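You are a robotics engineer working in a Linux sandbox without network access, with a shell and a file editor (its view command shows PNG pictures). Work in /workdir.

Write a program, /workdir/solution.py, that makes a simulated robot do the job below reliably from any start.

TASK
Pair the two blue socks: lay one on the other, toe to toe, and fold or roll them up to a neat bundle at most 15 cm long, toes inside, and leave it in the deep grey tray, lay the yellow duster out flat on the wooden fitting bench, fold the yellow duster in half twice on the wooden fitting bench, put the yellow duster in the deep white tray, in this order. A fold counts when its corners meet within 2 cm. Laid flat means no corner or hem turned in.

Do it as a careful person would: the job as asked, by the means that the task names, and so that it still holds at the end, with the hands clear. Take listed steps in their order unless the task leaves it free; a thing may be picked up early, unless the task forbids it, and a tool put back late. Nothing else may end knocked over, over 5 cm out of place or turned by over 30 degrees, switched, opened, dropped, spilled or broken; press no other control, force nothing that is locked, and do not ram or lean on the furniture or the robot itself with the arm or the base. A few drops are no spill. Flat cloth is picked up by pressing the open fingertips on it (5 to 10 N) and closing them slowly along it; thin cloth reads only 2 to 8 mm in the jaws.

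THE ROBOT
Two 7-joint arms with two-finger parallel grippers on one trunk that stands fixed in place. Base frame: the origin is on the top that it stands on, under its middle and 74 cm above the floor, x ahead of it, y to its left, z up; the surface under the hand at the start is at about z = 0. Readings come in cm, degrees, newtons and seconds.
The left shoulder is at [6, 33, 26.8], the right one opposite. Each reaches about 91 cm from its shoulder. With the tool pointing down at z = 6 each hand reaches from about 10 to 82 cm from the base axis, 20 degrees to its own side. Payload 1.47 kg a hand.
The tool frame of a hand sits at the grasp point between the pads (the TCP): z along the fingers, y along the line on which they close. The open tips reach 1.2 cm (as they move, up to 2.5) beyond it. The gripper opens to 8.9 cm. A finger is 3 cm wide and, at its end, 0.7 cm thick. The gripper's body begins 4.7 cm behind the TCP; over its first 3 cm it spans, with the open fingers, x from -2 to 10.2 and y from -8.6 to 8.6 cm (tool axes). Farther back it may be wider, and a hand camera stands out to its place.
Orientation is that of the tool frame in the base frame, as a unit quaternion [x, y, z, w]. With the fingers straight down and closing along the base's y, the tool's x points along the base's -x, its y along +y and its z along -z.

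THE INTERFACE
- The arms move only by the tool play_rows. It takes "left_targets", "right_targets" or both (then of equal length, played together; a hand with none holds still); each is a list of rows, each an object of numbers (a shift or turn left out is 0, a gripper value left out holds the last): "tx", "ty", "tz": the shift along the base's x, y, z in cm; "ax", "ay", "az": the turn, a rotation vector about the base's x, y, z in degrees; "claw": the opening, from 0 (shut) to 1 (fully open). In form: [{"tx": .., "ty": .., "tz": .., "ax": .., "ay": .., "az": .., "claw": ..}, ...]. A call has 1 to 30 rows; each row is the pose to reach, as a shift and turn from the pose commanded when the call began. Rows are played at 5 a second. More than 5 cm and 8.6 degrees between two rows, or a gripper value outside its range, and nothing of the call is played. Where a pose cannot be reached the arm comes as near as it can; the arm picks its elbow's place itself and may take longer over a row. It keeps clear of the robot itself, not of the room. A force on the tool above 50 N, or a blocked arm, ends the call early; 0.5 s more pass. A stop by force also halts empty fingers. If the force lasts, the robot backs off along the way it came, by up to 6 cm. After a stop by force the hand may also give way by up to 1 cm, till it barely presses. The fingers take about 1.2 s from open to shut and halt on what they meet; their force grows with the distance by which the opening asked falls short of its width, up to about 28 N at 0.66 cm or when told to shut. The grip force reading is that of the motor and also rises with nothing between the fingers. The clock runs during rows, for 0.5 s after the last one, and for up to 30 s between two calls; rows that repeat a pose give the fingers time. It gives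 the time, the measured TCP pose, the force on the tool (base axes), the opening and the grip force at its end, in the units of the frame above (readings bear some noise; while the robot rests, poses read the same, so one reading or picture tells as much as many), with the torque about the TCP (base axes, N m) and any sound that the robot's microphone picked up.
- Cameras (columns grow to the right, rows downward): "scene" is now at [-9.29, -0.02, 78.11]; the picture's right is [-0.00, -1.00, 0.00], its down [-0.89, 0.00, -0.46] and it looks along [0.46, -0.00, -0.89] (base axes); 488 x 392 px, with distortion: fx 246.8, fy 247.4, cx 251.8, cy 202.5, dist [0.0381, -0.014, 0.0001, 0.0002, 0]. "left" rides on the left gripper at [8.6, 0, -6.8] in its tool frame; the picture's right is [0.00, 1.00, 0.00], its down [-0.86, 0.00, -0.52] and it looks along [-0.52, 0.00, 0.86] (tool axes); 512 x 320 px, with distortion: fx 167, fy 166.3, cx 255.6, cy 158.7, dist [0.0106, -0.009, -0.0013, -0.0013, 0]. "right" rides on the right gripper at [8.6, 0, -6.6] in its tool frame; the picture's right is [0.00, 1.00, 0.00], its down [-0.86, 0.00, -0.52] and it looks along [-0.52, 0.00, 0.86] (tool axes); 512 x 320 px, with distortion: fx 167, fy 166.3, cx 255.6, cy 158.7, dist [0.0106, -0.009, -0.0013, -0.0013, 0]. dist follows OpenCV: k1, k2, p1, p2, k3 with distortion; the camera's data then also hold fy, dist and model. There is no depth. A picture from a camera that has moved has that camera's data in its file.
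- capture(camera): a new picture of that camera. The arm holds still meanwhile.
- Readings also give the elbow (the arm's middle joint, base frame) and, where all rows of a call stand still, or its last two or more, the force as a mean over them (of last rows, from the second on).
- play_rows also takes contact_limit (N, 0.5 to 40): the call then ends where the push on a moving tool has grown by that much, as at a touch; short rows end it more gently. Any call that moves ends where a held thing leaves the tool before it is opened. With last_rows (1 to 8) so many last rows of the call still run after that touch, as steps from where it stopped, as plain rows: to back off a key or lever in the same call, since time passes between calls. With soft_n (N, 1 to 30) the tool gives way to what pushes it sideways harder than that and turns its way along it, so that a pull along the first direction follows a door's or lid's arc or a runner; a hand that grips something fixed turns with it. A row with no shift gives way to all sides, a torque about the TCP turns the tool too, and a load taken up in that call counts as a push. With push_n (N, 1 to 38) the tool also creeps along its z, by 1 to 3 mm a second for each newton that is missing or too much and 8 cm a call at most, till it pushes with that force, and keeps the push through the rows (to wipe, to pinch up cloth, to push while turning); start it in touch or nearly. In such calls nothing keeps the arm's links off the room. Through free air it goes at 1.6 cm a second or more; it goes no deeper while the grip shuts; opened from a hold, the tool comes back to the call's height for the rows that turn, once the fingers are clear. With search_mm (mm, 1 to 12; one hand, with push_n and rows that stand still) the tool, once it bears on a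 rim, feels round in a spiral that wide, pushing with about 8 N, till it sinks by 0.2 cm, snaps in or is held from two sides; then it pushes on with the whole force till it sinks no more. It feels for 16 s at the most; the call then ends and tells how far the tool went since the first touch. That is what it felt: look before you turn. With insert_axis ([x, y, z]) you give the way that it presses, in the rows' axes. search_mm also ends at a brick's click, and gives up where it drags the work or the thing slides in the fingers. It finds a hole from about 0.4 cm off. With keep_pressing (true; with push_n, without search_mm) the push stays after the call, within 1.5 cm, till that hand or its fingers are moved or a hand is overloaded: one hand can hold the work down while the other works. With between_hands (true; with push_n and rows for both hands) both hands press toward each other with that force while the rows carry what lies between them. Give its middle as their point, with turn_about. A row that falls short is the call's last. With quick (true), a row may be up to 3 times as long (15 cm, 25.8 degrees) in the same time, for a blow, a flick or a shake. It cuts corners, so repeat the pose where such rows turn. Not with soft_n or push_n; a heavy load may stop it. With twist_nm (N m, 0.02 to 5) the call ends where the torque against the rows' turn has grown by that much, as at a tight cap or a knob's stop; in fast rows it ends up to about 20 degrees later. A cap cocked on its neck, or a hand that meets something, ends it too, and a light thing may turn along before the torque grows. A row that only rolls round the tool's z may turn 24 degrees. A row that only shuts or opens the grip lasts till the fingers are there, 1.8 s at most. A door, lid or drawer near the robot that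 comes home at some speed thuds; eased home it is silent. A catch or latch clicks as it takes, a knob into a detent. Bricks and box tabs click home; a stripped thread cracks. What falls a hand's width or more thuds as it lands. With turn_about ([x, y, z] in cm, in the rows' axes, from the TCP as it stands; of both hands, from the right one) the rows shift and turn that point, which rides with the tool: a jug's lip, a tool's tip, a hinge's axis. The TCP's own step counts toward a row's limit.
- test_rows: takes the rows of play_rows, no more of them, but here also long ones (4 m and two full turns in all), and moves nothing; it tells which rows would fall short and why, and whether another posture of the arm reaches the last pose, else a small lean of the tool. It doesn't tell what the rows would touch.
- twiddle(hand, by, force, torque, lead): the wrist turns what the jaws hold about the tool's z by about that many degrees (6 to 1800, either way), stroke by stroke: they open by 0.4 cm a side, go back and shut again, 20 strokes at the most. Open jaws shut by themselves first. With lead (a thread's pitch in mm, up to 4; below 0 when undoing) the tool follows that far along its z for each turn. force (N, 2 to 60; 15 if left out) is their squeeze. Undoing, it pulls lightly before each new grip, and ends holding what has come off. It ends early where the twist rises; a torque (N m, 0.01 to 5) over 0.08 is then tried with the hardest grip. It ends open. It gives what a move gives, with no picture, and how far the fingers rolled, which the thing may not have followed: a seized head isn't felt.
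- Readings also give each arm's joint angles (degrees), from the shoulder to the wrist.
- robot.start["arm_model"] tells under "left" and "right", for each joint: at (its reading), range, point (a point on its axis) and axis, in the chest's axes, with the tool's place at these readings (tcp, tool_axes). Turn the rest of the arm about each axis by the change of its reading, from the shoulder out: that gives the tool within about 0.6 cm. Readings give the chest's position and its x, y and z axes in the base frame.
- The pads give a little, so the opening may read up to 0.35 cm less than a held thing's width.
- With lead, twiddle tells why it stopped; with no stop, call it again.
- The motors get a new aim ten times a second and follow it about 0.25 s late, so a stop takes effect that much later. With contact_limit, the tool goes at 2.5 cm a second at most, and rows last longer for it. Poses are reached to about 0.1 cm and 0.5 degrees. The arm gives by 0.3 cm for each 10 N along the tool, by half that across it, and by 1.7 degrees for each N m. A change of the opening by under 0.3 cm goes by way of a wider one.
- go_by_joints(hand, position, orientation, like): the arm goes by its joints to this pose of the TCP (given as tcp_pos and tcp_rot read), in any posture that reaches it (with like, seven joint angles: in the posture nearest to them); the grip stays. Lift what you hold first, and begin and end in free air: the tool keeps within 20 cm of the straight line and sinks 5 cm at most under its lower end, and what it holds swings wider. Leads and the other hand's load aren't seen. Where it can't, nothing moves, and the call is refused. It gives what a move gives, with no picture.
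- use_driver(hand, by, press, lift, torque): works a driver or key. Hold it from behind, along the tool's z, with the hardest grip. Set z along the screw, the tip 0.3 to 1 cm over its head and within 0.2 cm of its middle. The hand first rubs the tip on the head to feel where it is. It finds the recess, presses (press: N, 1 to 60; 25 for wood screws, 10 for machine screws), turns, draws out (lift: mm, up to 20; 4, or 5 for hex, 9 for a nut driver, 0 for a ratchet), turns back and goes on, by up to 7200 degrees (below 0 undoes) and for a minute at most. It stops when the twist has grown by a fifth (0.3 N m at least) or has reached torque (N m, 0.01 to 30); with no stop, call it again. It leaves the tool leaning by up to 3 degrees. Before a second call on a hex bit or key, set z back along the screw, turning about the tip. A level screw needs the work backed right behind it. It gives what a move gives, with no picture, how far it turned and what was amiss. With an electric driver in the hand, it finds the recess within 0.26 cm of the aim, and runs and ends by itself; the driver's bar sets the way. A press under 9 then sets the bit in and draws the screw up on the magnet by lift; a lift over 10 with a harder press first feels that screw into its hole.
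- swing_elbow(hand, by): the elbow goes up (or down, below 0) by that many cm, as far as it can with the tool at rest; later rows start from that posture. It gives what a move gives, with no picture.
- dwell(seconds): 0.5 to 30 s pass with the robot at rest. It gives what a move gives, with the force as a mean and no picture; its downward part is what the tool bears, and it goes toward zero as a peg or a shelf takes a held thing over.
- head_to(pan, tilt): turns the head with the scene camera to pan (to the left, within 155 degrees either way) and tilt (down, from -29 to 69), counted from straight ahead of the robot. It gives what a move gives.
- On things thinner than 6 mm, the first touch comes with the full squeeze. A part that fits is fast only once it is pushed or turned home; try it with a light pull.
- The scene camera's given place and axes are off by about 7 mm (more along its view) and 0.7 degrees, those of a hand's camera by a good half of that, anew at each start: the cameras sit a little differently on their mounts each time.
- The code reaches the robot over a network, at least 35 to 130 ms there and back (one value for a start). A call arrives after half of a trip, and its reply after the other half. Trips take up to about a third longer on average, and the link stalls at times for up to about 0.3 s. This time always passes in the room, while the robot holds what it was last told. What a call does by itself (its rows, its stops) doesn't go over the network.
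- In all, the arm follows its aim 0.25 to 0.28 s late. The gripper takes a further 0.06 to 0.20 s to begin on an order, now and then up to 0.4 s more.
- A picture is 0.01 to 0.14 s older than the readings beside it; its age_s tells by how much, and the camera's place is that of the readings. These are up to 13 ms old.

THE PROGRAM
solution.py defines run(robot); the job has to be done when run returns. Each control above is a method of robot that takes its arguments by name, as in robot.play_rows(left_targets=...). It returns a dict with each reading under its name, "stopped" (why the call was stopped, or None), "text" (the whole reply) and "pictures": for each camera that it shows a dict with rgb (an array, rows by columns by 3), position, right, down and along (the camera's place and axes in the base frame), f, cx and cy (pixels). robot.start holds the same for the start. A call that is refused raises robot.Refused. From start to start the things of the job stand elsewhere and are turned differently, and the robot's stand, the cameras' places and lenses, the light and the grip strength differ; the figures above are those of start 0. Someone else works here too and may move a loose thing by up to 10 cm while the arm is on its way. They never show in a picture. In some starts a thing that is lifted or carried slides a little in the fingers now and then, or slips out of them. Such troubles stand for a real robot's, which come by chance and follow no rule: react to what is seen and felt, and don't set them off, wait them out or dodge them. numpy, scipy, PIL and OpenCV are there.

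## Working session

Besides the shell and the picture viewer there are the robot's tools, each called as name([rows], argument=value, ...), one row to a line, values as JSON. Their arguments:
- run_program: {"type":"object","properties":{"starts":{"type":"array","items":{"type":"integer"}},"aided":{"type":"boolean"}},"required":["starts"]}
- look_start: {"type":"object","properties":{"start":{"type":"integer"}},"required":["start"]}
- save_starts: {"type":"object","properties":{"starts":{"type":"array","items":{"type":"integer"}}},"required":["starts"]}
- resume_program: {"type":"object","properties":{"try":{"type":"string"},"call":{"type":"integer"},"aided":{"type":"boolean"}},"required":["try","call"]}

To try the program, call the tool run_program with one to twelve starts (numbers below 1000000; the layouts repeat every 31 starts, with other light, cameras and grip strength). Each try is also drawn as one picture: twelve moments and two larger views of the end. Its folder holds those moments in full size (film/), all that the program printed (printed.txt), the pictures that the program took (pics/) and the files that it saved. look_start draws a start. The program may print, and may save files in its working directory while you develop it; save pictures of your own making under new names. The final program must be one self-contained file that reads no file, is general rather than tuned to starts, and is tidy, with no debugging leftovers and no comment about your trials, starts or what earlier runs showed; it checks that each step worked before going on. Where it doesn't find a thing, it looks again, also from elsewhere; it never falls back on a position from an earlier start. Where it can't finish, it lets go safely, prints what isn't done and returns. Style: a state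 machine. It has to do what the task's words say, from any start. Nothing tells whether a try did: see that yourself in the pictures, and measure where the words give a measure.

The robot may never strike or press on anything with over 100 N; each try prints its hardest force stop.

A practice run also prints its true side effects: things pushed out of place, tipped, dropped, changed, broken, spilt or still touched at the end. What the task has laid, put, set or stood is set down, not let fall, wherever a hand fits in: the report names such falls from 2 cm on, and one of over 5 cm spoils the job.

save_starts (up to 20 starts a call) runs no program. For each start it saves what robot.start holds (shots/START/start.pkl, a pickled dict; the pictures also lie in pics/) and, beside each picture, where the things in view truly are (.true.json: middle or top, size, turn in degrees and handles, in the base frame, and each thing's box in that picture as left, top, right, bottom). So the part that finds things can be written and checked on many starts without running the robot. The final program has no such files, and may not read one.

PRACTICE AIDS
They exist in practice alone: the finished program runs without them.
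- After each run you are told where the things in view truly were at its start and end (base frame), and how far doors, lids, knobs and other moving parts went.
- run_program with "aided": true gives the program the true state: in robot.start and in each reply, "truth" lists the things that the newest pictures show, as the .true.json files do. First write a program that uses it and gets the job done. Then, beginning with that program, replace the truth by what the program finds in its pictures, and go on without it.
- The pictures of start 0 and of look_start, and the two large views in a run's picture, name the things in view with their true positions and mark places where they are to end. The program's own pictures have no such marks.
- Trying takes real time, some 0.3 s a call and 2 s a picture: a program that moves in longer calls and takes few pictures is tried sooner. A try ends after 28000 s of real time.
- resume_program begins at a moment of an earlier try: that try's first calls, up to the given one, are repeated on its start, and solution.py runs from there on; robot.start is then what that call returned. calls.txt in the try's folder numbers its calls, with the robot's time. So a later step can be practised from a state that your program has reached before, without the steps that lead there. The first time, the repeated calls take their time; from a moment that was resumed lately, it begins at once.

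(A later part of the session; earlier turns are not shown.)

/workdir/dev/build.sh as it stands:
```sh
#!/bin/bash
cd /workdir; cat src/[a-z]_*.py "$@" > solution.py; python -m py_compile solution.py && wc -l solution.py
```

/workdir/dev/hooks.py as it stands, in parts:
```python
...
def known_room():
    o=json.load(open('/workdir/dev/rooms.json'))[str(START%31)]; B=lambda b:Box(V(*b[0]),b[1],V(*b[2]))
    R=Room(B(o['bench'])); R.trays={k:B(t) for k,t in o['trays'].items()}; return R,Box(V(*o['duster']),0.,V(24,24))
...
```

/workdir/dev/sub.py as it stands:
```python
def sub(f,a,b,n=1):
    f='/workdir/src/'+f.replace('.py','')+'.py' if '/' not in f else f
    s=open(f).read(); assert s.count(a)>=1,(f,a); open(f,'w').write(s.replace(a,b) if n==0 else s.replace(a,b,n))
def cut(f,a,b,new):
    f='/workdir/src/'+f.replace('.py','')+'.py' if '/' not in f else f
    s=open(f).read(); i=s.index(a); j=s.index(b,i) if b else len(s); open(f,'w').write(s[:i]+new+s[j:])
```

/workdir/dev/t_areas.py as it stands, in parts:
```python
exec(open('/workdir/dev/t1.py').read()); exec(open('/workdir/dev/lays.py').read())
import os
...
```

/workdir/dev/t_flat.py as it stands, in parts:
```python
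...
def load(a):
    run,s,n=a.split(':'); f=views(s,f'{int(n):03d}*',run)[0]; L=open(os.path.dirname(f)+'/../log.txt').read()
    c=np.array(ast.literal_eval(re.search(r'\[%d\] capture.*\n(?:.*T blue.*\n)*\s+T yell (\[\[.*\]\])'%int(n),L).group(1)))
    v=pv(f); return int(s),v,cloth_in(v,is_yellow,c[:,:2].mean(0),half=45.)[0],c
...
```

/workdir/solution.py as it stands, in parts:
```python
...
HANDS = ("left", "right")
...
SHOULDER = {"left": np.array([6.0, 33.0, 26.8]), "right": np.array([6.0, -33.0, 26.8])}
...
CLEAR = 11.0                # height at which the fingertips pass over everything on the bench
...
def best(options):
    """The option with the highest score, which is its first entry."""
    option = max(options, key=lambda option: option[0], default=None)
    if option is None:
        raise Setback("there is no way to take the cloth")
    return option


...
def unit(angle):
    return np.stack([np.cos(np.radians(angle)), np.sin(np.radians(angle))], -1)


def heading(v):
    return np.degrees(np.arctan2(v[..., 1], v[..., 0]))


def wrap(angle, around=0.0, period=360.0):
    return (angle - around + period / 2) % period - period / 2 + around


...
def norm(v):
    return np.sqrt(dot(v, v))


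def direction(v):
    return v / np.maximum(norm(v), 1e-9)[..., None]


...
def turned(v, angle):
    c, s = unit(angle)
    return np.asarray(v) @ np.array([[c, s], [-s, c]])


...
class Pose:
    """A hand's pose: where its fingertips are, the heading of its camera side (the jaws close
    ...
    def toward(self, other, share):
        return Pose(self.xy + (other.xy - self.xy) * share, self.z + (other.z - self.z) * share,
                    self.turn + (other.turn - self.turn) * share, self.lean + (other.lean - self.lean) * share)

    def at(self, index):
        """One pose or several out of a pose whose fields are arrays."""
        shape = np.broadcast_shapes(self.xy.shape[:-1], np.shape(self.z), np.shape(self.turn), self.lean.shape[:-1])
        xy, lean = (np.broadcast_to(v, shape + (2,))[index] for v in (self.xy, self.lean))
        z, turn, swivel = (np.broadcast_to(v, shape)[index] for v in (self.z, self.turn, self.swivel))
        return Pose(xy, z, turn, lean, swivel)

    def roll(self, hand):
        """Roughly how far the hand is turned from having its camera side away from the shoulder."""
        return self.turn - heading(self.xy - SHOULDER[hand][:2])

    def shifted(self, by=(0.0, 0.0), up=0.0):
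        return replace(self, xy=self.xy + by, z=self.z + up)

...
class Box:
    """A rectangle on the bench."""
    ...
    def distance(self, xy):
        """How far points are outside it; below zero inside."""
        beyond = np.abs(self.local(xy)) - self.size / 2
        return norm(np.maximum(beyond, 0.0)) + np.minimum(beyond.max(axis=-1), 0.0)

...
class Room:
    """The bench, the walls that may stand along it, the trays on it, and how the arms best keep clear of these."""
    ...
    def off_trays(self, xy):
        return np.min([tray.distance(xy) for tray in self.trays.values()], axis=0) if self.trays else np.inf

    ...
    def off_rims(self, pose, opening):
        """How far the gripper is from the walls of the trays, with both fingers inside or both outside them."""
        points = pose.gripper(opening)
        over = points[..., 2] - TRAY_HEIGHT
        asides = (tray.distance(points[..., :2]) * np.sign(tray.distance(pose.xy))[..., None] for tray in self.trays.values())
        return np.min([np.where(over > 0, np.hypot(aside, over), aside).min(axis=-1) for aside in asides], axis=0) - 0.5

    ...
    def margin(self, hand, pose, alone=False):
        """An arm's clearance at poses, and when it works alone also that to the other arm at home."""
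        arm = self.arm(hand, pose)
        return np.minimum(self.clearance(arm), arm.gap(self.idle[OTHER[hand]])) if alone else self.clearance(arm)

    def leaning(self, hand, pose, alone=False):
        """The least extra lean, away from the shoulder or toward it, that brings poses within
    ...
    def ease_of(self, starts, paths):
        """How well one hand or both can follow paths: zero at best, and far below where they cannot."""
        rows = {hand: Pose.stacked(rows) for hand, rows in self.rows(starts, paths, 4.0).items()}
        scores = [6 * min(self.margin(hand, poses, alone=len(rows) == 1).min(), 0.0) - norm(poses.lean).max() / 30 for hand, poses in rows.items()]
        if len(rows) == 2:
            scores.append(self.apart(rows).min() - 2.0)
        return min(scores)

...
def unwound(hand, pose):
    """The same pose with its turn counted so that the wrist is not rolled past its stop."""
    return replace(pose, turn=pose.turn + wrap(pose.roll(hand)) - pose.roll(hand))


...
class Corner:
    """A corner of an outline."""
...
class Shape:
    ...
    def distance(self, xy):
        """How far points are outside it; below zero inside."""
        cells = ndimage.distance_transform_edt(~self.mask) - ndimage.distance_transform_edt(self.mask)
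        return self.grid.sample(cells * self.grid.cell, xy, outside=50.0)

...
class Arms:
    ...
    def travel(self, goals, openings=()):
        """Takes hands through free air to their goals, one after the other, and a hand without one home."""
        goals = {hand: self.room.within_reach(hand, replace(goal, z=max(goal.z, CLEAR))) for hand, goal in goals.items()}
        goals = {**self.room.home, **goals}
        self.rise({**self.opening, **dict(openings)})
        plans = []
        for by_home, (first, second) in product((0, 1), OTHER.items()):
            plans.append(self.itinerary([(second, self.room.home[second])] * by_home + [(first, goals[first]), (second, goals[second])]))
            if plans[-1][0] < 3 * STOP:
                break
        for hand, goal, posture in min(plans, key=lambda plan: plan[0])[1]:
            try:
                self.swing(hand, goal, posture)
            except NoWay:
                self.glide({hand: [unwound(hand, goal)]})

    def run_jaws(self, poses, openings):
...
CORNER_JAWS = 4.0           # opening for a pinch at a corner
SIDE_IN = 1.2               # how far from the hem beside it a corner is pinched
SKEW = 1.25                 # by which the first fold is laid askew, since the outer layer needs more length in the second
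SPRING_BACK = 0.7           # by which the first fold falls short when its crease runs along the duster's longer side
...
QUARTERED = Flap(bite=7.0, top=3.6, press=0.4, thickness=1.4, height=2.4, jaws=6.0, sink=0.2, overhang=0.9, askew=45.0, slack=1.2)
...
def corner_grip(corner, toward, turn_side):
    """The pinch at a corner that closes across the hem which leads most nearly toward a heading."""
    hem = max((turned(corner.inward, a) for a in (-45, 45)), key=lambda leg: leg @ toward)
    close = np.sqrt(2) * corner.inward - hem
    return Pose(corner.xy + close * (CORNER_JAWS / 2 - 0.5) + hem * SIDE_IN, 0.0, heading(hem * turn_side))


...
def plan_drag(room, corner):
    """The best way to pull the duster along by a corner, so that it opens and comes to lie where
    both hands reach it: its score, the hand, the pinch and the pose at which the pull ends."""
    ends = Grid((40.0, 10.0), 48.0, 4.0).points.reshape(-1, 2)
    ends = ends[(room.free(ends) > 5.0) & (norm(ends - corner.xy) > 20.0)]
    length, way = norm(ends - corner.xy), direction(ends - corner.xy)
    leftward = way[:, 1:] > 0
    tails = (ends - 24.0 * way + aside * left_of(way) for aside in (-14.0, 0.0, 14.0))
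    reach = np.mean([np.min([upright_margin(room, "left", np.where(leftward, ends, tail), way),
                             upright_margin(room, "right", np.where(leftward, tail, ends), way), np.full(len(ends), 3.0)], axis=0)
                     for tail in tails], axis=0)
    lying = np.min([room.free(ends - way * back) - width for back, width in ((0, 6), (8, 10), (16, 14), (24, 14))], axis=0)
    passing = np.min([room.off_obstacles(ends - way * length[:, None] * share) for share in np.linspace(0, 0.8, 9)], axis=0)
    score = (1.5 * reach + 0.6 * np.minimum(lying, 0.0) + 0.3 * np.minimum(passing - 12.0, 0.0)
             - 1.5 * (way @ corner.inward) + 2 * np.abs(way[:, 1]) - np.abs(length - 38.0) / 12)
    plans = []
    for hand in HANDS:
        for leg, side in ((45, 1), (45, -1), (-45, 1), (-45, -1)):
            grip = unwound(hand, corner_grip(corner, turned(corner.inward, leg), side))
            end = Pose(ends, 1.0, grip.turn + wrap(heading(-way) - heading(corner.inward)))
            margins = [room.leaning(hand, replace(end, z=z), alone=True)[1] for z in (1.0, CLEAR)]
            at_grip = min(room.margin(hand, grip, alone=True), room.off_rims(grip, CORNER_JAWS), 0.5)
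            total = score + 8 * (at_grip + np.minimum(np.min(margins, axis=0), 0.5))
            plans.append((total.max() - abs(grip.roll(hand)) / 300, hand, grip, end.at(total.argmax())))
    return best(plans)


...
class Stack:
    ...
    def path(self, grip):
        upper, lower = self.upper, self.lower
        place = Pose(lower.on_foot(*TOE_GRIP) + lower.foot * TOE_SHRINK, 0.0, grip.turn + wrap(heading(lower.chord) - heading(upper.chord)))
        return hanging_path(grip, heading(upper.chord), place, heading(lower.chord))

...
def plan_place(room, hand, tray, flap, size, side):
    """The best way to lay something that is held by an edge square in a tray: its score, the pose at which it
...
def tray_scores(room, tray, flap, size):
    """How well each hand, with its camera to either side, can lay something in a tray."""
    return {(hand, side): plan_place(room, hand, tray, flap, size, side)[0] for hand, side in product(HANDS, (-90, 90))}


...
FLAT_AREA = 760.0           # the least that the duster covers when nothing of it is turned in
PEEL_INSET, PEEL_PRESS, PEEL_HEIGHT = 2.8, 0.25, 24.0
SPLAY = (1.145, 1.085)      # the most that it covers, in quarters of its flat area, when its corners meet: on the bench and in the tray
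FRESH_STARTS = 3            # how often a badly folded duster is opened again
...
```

```bash
cd /workdir; cat > /tmp/t_peel.py <<'E'
import sys,json,numpy as np
sys.path.insert(0,'/workdir')
from solution import *
from multiprocessing import Pool
def one(l):
    o=json.load(open('/workdir/dev/rooms.json'))[str(l)]; B=lambda b:Box(np.array(b[0]),b[1],np.array(b[2]))
    R=Room(B(o['bench'])); R.trays={k:B(t) for k,t in o['trays'].items()}
    tray=R.trays['white']; size=np.full(2,20.5); out=[]
    sc=tray_scores(R,tray,QUARTERED,size); top=max(sc.values())
    for (h,side),s in sc.items():
        if s<top-2: continue
        _,place,lying=plan_place(R,h,tray,QUARTERED,size,side); res=[]
        inw=lying; xy=place.xy-inw*6.5
        c=Corner(xy+inw*PEEL_INSET,inw,90.,(10,10),0.,0); opts=[]
        for hand,(leg,sd) in product(HANDS,((45, 1), (45, -1), (-45, 1), (-45, -1))):
            grip=unwound(hand,corner_grip(c,turned(c.inward,leg),sd)); tilts=np.arange(-25.,26,5)
            g=replace(grip,lean=unit(grip.turn)*tilts[:,None]); m=R.margin(hand,g,alone=True); r=R.off_rims(g,4.)
            a=np.minimum(np.minimum(m,r),0.5)-np.abs(tilts)/40; i=a.argmax(); opts.append((a[i],f'{hand[0]} t{tilts[i]:.0f} m{m[i]:.1f} r{r[i]:.1f}'))
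        out.append(f'{h[0]}{side}({s:.0f},t{norm(place.lean):.0f}): '+max(opts)[1])
    return f'{l} '+'  |  '.join(out)
with Pool(2) as P: print('\n'.join(P.map(one,range(31))))
E
time python /tmp/t_peel.py
```

```text
0 l-90(-0,t0): r t0 m3.0 r0.8  |  l90(-0,t0): r t0 m11.2 r0.8  |  r-90(-0,t0): r t0 m8.3 r0.8  |  r90(-0,t0): r t0 m3.0 r0.8
1 l-90(-0,t0): r t0 m2.9 r0.8  |  l90(-0,t0): l t0 m5.1 r0.8
2 l-90(-1,t10): l t-5 m1.8 r0.4  |  l90(-2,t15): l t-20 m2.1 r0.8
3 l-90(-1,t5): l t10 m2.3 r0.6  |  l90(-2,t15): l t-15 m1.8 r0.9
4 l-90(-1,t0): r t0 m3.7 r2.4  |  l90(-1,t5): r t0 m2.0 r0.8  |  r-90(-1,t0): r t0 m2.1 r0.8  |  r90(-1,t5): r t0 m2.0 r0.8
5 l-90(-0,t0): r t0 m2.7 r0.8  |  l90(-0,t0): r t0 m1.7 r0.8  |  r-90(-0,t0): r t0 m3.9 r0.8  |  r90(-0,t0): r t0 m0.7 r0.8
6 l-90(-2,t15): l t-20 m1.7 r0.7  |  l90(-1,t10): l t-5 m1.0 r0.3
7 l-90(-0,t0): l t0 m1.4 r0.8  |  r-90(-2,t0): r t10 m0.9 r1.8  |  r90(-2,t0): r t10 m0.9 r1.8
8 l-90(-0,t0): r t0 m3.0 r0.8  |  l90(-0,t0): r t0 m5.7 r0.8  |  r-90(-1,t0): r t0 m3.0 r0.8  |  r90(-0,t0): r t5 m0.6 r0.8
9 l-90(-0,t0): r t0 m5.1 r0.8  |  l90(-1,t0): r t0 m3.7 r2.4  |  r-90(-1,t0): r t0 m4.6 r0.8  |  r90(-1,t0): r t0 m2.3 r0.8
10 l-90(-1,t5): l t10 m1.9 r0.6  |  l90(-0,t0): l t0 m1.2 r0.8
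11 l-90(-1,t5): r t0 m2.2 r0.8  |  l90(-1,t0): r t0 m4.7 r2.4  |  r-90(-1,t0): r t0 m2.2 r0.8  |  r90(-1,t5): r t10 m1.1 r1.0
12 l-90(-2,t10): l t-15 m1.6 r0.5  |  l90(-1,t5): l t0 m0.3 r0.3
13 l-90(-2,t10): l t-10 m2.6 r1.0  |  l90(-3,t20): l t-25 m2.5 r1.0
14 l-90(-1,t5): l t0 m1.4 r0.8  |  l90(-1,t5): l t-10 m1.5 r0.6
15 l-90(-0,t0): r t0 m9.2 r0.8  |  l90(-0,t0): r t0 m1.8 r0.8  |  r-90(-0,t0): r t0 m9.2 r0.8  |  r90(-0,t0): r t0 m1.2 r0.8
16 l-90(-1,t5): l t-5 m2.3 r0.3  |  l90(-2,t15): l t-20 m2.3 r0.7
17 l-90(-0,t0): l t0 m1.8 r0.8  |  l90(-2,t10): l t-15 m2.6 r0.5
18 l-90(-0,t0): r t0 m9.5 r0.8  |  l90(-0,t0): r t0 m2.7 r0.8  |  r-90(-0,t0): r t0 m9.5 r0.8  |  r90(-0,t0): r t0 m2.2 r0.8
19 l-90(-0,t0): r t0 m9.6 r0.8  |  l90(-0,t0): r t0 m1.1 r0.8  |  r-90(-0,t0): r t0 m9.6 r0.8  |  r90(-0,t0): r t0 m2.5 r0.8
20 l-90(-1,t0): l t0 m1.4 r1.5  |  l90(-1,t5): r t0 m1.9 r2.0  |  r-90(-1,t0): l t5 m0.7 r1.1  |  r90(-1,t5): r t15 m1.5 r1.3
21 l-90(-0,t0): l t0 m2.4 r0.8  |  l90(-0,t0): l t0 m2.5 r0.8
22 l-90(-0,t0): l t0 m2.0 r0.8  |  l90(-2,t10): l t-15 m2.4 r0.5
23 l-90(-1,t5): l t10 m1.6 r1.8  |  l90(-1,t0): l t0 m1.2 r1.5
24 l-90(-0,t0): l t0 m3.0 r0.8  |  l90(-0,t0): l t0 m1.8 r0.8
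25 l-90(-1,t0): l t5 m2.1 r1.5  |  l90(-0,t0): l t0 m1.7 r0.8
26 l-90(-0,t0): r t0 m6.1 r0.8  |  l90(-0,t0): r t0 m3.8 r0.8  |  r-90(-1,t0): r t0 m6.1 r0.8  |  r90(-0,t0): r t0 m3.1 r0.8
27 l-90(-0,t0): l t0 m0.6 r0.8  |  l90(-0,t0): l t0 m7.0 r0.8
28 l-90(-0,t0): l t0 m1.2 r0.8  |  l90(-0,t0): l t0 m0.9 r0.8
29 l-90(-1,t10): l t-5 m1.1 r0.4  |  l90(-2,t15): l t25 m0.7 r1.0
30 l-90(-1,t0): r t0 m3.5 r2.0  |  l90(-0,t0): r t0 m2.6 r0.8  |  r-90(-2,t10): r t0 m3.8 r1.9  |  r90(-1,t0): r t0 m2.6 r0.8
real	0m6.380s
user	0m9.365s
sys	0m1.778s
```

```bash
cd /workdir; cat > /tmp/ed.py <<'E'
exec(open('/workdir/dev/sub.py').read())
sub('d_plans','''    plans = []
    for hand in HANDS:
        for leg, side in ((45, 1), (45, -1), (-45, 1), (-45, -1)):
            grip = unwound(hand, corner_grip(corner, turned(corner.inward, leg), side))
            end = Pose(ends, 1.0, grip.turn + wrap(heading(-way) - heading(corner.inward)))
            margins = [room.leaning(hand, replace(end, z=z), alone=True)[1] for z in (1.0, CLEAR)]
            at_grip = min(room.margin(hand, grip, alone=True), room.off_rims(grip, CORNER_JAWS), 0.5)
            total = score + 8 * (at_grip + np.minimum(np.min(margins, axis=0), 0.5))
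            plans.append((total.max() - abs(grip.roll(hand)) / 300, hand, grip, end.at(total.argmax())))
    return best(plans)
''','''    in_tray, plans = room.off_trays(corner.xy) < 0, []
    tilts = np.arange(-25.0, 26.0, 5.0) * in_tray
    for hand in HANDS:
        for leg, side in ((45, 1), (45, -1), (-45, 1), (-45, -1)):
            grip = unwound(hand, corner_grip(corner, turned(corner.inward, leg), side))
            grips = replace(grip, lean=unit(grip.turn) * tilts[:, None])
            at_grip = np.minimum(room.margin(hand, grips, alone=True), np.minimum(room.off_rims(grips, CORNER_JAWS), 0.5)) - np.abs(tilts) / 40
            end = Pose(ends, 1.0, grip.turn + wrap(heading(-way) - heading(corner.inward)))
            passed = [replace(end, z=z) for z in (1.0, CLEAR)]
            if in_tray:
                passed += [replace(grip.toward(end, share), z=PEEL_HEIGHT) for share in (0.2, 0.4, 0.6)]
            margins = [room.leaning(hand, pose, alone=True)[1] for pose in passed]
            total = score + 8 * (at_grip.max() + np.minimum(np.min(margins, axis=0), 0.5))
            plans.append((total.max() - abs(grip.roll(hand)) / 300, hand, grips.at(at_grip.argmax()), end.at(total.argmax())))
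    return best(plans)
''')
sub('e_job','''PEEL_INSET, PEEL_PRESS, PEEL_HEIGHT = 2.8, 0.25, 24.0
''','')
sub('d_plans','''SKEW = 1.25 ''','''PEEL_INSET = 2.8            # how far inside a corner the top layer alone is pinched
PEEL_PRESS = 0.25           # how far it is pressed down for that
PEEL_HEIGHT = 24.0          # to which it is then lifted
SKEW = 1.25 ''')
E
python /tmp/ed.py && dev/build.sh && awk 'length>150{print FILENAME": "FNR": "length}' solution.py; cat > /tmp/t_peel.py <<'E'
import sys,json,numpy as np,time
sys.path.insert(0,'/workdir')
from solution import *
from multiprocessing import Pool
def one(l):
    o=json.load(open('/workdir/dev/rooms.json'))[str(l)]; B=lambda b:Box(np.array(b[0]),b[1],np.array(b[2]))
    R=Room(B(o['bench'])); R.trays={k:B(t) for k,t in o['trays'].items()}
    tray=R.trays['white']; size=np.full(2,20.5); out=[]
    sc=tray_scores(R,tray,QUARTERED,size); top=max(sc.values())
    for (h,side),s in list(sc.items())[:2]:
        if s<top-2: continue
        _,place,lying=plan_place(R,h,tray,QUARTERED,size,side); res=[]
        inw=lying; xy=place.xy-inw*6.5
        c=Corner(xy+inw*PEEL_INSET,inw,90.,(10,10),0.,0); t=time.process_time(); sco,hand,grip,end=plan_drag(R,c); t=time.process_time()-t
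        length, way = norm(end.xy - grip.xy), direction(end.xy - grip.xy); height=24.
        pull = [replace(end, xy=grip.xy + way * along, z=height) for along in (10.0, max(length - 0.8 * height, 11.0))]
        e=R.ease_of({hand:grip},{hand:[grip.shifted(up=height / 2), *pull, end]})
        line=grip.xy+way*np.linspace(0,length,30)[:,None]
        out.append(f'{hand[0]} s{sco:.0f} t{norm(grip.lean):.0f} {grip.xy.round()}->{end.xy} ease{e:.1f} grey{R.trays["grey"].distance(line).min():.0f} base{norm(line-SHOULDER["left"][:2]).min():.0f} cpu{t:.1f}')
    return f'{l} '+'  |  '.join(out)
with Pool(2) as P: print('\n'.join(P.map(one,range(31))))
E
time python /tmp/t_peel.py
```

```text
2157 solution.py
multiprocessing.pool.RemoteTraceback: 
"""
Traceback (most recent call last):
  File "/tmp/t_peel.py", line 19, in one
    out.append(f'{hand[0]} s{sco:.0f} t{norm(grip.lean):.0f} {grip.xy.round()}->{end.xy} ease{e:.1f} grey{R.trays["grey"].distance(line).min():.0f} base{norm(line-SHOULDER["left"][:2]).min():.0f} cpu{t:.1f}')
                                                                                                          ~~~~~~~^^^^^^^^
KeyError: 'grey'
"""

The above exception was the direct cause of the following exception:

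Traceback (most recent call last):
  File "/tmp/t_peel.py", line 21, in <module>
    with Pool(2) as P: print('\n'.join(P.map(one,range(31))))
                                       ~~~~~^^^^^^^^^^^^^^^
KeyError: 'grey'

real	0m19.588s
user	0m33.069s
sys	0m3.133s
```

```bash
cd /workdir; sed -i 's/R.trays\["grey"\]/R.trays.get("grey",tray)/' /tmp/t_peel.py; python /tmp/t_peel.py
```

```text
0 l s6 t0 [20.  8.]->[ 52. -34.] ease-0.9 grey36 base28 cpu0.4  |  r s12 t0 [31. 11.]->[ 60. -26.] ease0.0 grey37 base33 cpu0.4
1 l s13 t0 [34. 29.]->[ 40. -18.] ease0.0 grey33 base28 cpu0.4  |  l s9 t0 [35. 37.]->[ 60. -10.] ease0.0 grey27 base29 cpu0.4
2 l s7 t5 [12. 56.]->[52.  2.] ease-0.2 grey14 base18 cpu0.5  |  l s-0 t25 [ 3. 50.]->[52.  2.] ease-1.3 grey19 base10 cpu0.7
3 l s0 t10 [10. 11.]->[64.  2.] ease-47.4 grey32 base22 cpu0.4  |  l s1 t15 [15. 16.]->[60. 34.] ease-0.5 grey14 base19 cpu0.3
4 r s11 t0 [20. 12.]->[ 44. -26.] ease0.0 grey33 base25 cpu0.4  |  r s8 t0 [25. 21.]->[ 56. -22.] ease0.0 grey24 base22 cpu0.4
5 r s6 t0 [36.  8.]->[ 32. -30.] ease0.0 grey37 base39 cpu0.4  |  l s0 t0 [37. 20.]->[56. 46.] ease0.0 grey6 base34 cpu0.4
6 l s8 t20 [16. 47.]->[52. -2.] ease-0.7 grey24 base16 cpu0.5  |  l s2 t5 [ 9. 55.]->[56.  6.] ease-0.3 grey15 base18 cpu0.6
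7 l s8 t0 [13.  8.]->[ 56. -22.] ease-0.3 grey33 base25 cpu0.4
8 r s9 t0 [19. 12.]->[ 48. -30.] ease0.0 grey30 base25 cpu0.4  |  r s10 t0 [28. 19.]->[ 60. -22.] ease0.0 grey26 base27 cpu0.4
9 l s12 t0 [22. 13.]->[ 44. -26.] ease0.0 grey32 base26 cpu0.4  |  r s8 t0 [28. 21.]->[ 60. -22.] ease0.0 grey25 base25 cpu0.4
10 l s10 t10 [28. 36.]->[48. -6.] ease-0.3 grey22 base22 cpu0.5  |  l s6 t0 [27. 47.]->[60.  2.] ease-81.3 grey14 base25 cpu0.5
11 r s9 t0 [18. 14.]->[ 48. -26.] ease0.0 grey27 base22 cpu0.4  |  l s10 t0 [27. 19.]->[ 60. -18.] ease-0.3 grey24 base25 cpu0.4
12 l s9 t15 [25. 33.]->[ 40. -10.] ease-0.5 grey22 base19 cpu0.4  |  l s5 t0 [28. 44.]->[60.  2.] ease0.0 grey12 base24 cpu0.5
13 l s7 t10 [10. 55.]->[52.  2.] ease-0.3 grey15 base16 cpu0.6  |  l s-12 t25 [ 3. 48.]->[52.  6.] ease-1.4 grey21 base9 cpu0.7
14 l s12 t0 [31. 40.]->[52. -2.] ease0.0 grey26 base25 cpu0.4  |  l s3 t15 [22. 47.]->[ 32. -14.] ease-0.5 grey15 base18 cpu0.6
15 l s13 t0 [29. 14.]->[ 44. -30.] ease-0.3 grey31 base30 cpu0.4  |  r s6 t0 [29. 26.]->[ 60. -18.] ease0.0 grey21 base24 cpu0.4
16 l s7 t5 [ 9. 57.]->[52.  2.] ease-0.3 grey12 base17 cpu0.6  |  l s-0 t25 [ 1. 50.]->[52. 10.] ease-1.3 grey19 base10 cpu0.7
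17 l s8 t0 [10. 59.]->[52.  2.] ease-0.3 grey-6 base18 cpu0.6  |  l s3 t20 [ 1. 52.]->[52.  6.] ease-1.0 grey-6 base11 cpu0.7
18 r s12 t0 [29. 14.]->[ 44. -30.] ease0.0 grey-6 base30 cpu0.4  |  r s6 t0 [30. 25.]->[ 60. -18.] ease0.0 grey-7 base25 cpu0.4
19 l s12 t0 [32. 16.]->[ 44. -30.] ease-0.3 grey32 base31 cpu0.4  |  r s6 t0 [29. 27.]->[ 60. -18.] ease-0.3 grey21 base24 cpu0.4
20 l s9 t0 [16. 10.]->[ 56. -22.] ease-0.3 grey33 base25 cpu0.5  |  r s9 t0 [21. 18.]->[ 60. -18.] ease0.0 grey26 base22 cpu0.4
21 l s6 t0 [17.  9.]->[68. 14.] ease0.0 grey27 base26 cpu0.3  |  l s9 t0 [23. 13.]->[60. 38.] ease0.0 grey15 base27 cpu0.3
22 l s8 t0 [ 9. 59.]->[56.  6.] ease-0.2 grey11 base20 cpu0.6  |  l s3 t25 [ 1. 52.]->[44. -2.] ease-1.6 grey18 base8 cpu0.8
23 l s10 t10 [20. 50.]->[44. -6.] ease-0.3 grey-7 base19 cpu0.5  |  l s3 t0 [13. 57.]->[44. -6.] ease-0.2 grey-9 base17 cpu0.6
24 l s7 t0 [28. 17.]->[64.  2.] ease-0.7 grey32 base27 cpu0.3  |  l s7 t0 [31. 25.]->[64.  2.] ease0.0 grey24 base26 cpu0.4
25 l s11 t5 [30. 36.]->[ 44. -10.] ease-0.2 grey16 base24 cpu0.4  |  l s6 t0 [28. 47.]->[60.  2.] ease-79.5 grey10 base26 cpu0.5
26 r s12 t0 [24.  7.]->[ 48. -30.] ease0.0 grey33 base31 cpu0.4  |  r s6 t0 [25. 19.]->[ 60. -22.] ease0.0 grey22 base24 cpu0.4
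27 l s12 t0 [30. 40.]->[48. -2.] ease0.0 grey18 base25 cpu0.5  |  l s6 t0 [31. 52.]->[60.  6.] ease0.0 grey9 base31 cpu0.6
28 r s11 t5 [31. 31.]->[ 28. -18.] ease-0.2 grey20 base25 cpu0.4  |  l s5 t0 [29. 42.]->[60.  2.] ease0.0 grey12 base25 cpu0.5
29 l s6 t5 [ 8. 56.]->[48. -2.] ease-0.5 grey13 base15 cpu0.6  |  l s2 t25 [ 0. 49.]->[52. 10.] ease-1.4 grey19 base9 cpu0.7
30 r s12 t0 [27. 21.]->[ 40. -30.] ease0.0 grey36 base24 cpu0.4  |  r s7 t0 [32. 30.]->[ 52. -22.] ease0.0 grey31 base27 cpu0.4
```

```bash
cd /workdir; cat > /tmp/ed.py <<'E'
exec(open('/workdir/dev/sub.py').read())
sub('d_plans','''[replace(grip.toward(end, share), z=PEEL_HEIGHT) for share in (0.2, 0.4, 0.6)]''','''[replace(end, xy=grip.xy + way * along, z=PEEL_HEIGHT) for along in (5.0, 10.0, 20.0)]''')
sub('d_plans','''both hands reach it: its score, the hand, the pinch and the pose at which the pull ends."""''','''both hands reach it: its score, the hand, the pinch and the pose at which the pull ends. In a tray the hand may tilt."""''')
E
python /tmp/ed.py && dev/build.sh && awk 'length>150{print FILENAME": "FNR": "length}' solution.py; python /tmp/t_peel.py | grep -o "ease[-0-9.]*" | sort | uniq -c | tr '\n' ' '; python /tmp/t_insp.py | grep -v "None"
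```

```text
2157 solution.py
      5 ease-0.2      15 ease-0.3       3 ease-0.5       2 ease-0.7       1 ease-0.9       1 ease-1.0       1 ease-1.1       1 ease-1.4       2 ease-1.6       1 ease-2.0      29 ease0.0 1001 100 0 fold_in_half 814 231 peel_duster 3 []
   peel grip {'right': Pose(xy=array([19.95610826, 20.88113385]), z=np.float64(0.0), turn=np.float64(1.5802621529963687), lean=array([-9.99619674, -0.27577281]), swivel=np.float64(0.0))} {'right': (np.float64(1.1380868863187465), np.float64(1.211812623012058))}
1009 100 0 fold_in_half 798 219 peel_duster 3 []
   peel grip {'left': Pose(xy=array([ 8.57354874, 57.99938049]), z=np.float64(0.0), turn=np.float64(200.16848073696357), lean=array([-0., -0.]), swivel=np.float64(0.0))} {'left': (np.float64(1.2341387329292166), np.float64(1.0360603527864924))}
()
```

```bash
cd /workdir; timeout 100 python dev/t_dry.py 21 | cut -c1-200; grep -n "def pull" -A12 solution.py
```

```text
21 25 cpu23 sw49 el0 H-0.0 | H-0.9 | H-0.0 | H-0.1 | H-0.1 | H-0.0 | H-0.0 | H-0.0 | H-0.8 | H-0.1 | H-0.0 | H-0.5 | H-0.1 | H-0.2 | H-0.5 | H-0.5 | H-0.1 | H-0.1 | H-1.3 | H-0.7 | H-0.1 | H-0.1 | H-0
2074:    def pull(self, corners, top, press, height):
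2075-        plans = [(plan_drag(self.room, corner), corner) for corner in corners]
2076-        _, hand, grip, end = best((score + 8 * corner.quality() - 8 * (corner.quality() < 0.02), *plan) for (score, *plan), corner in plans)
2077-        grip = self.take("duster", self.shapes[0], {hand: grip}, CORNER_JAWS, top, press)[hand]
2078-        length, way = norm(end.xy - grip.xy), direction(end.xy - grip.xy)
2079-        self.doubtful = []
2080-        self.places["duster"] = Box(end.xy - 14.0 * way, heading(way), np.array([34.0, 26.0]))
2081-        pull = [replace(end, xy=grip.xy + way * along, z=height) for along in (10.0, max(length - 0.8 * height, 11.0))]
2082-        self.arms.glide({hand: [grip.shifted(up=height / 2), *pull, end]}, 3.5)
2083-        self.arms.let_go([hand], CORNER_JAWS + 0.5)
2084-
2085-    def spread_duster(self):
2086-        """Holds the duster up by two corners, draws its hem taut and trails it onto the bench."""
```

```bash
cd /workdir; cp solution.py dev/clean_051.py; grep -n "log(\|truth\|open(\|development" solution.py | head
```

```text
631:        wood = seen & (bench.distance(grid.points) < -2.0) & (np.abs(np.log(tint)) < [0.13, 1.0, 0.2]).all(axis=-1)
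864:        self.warmth = np.log(colours[..., 0] / colours[..., 2])
```

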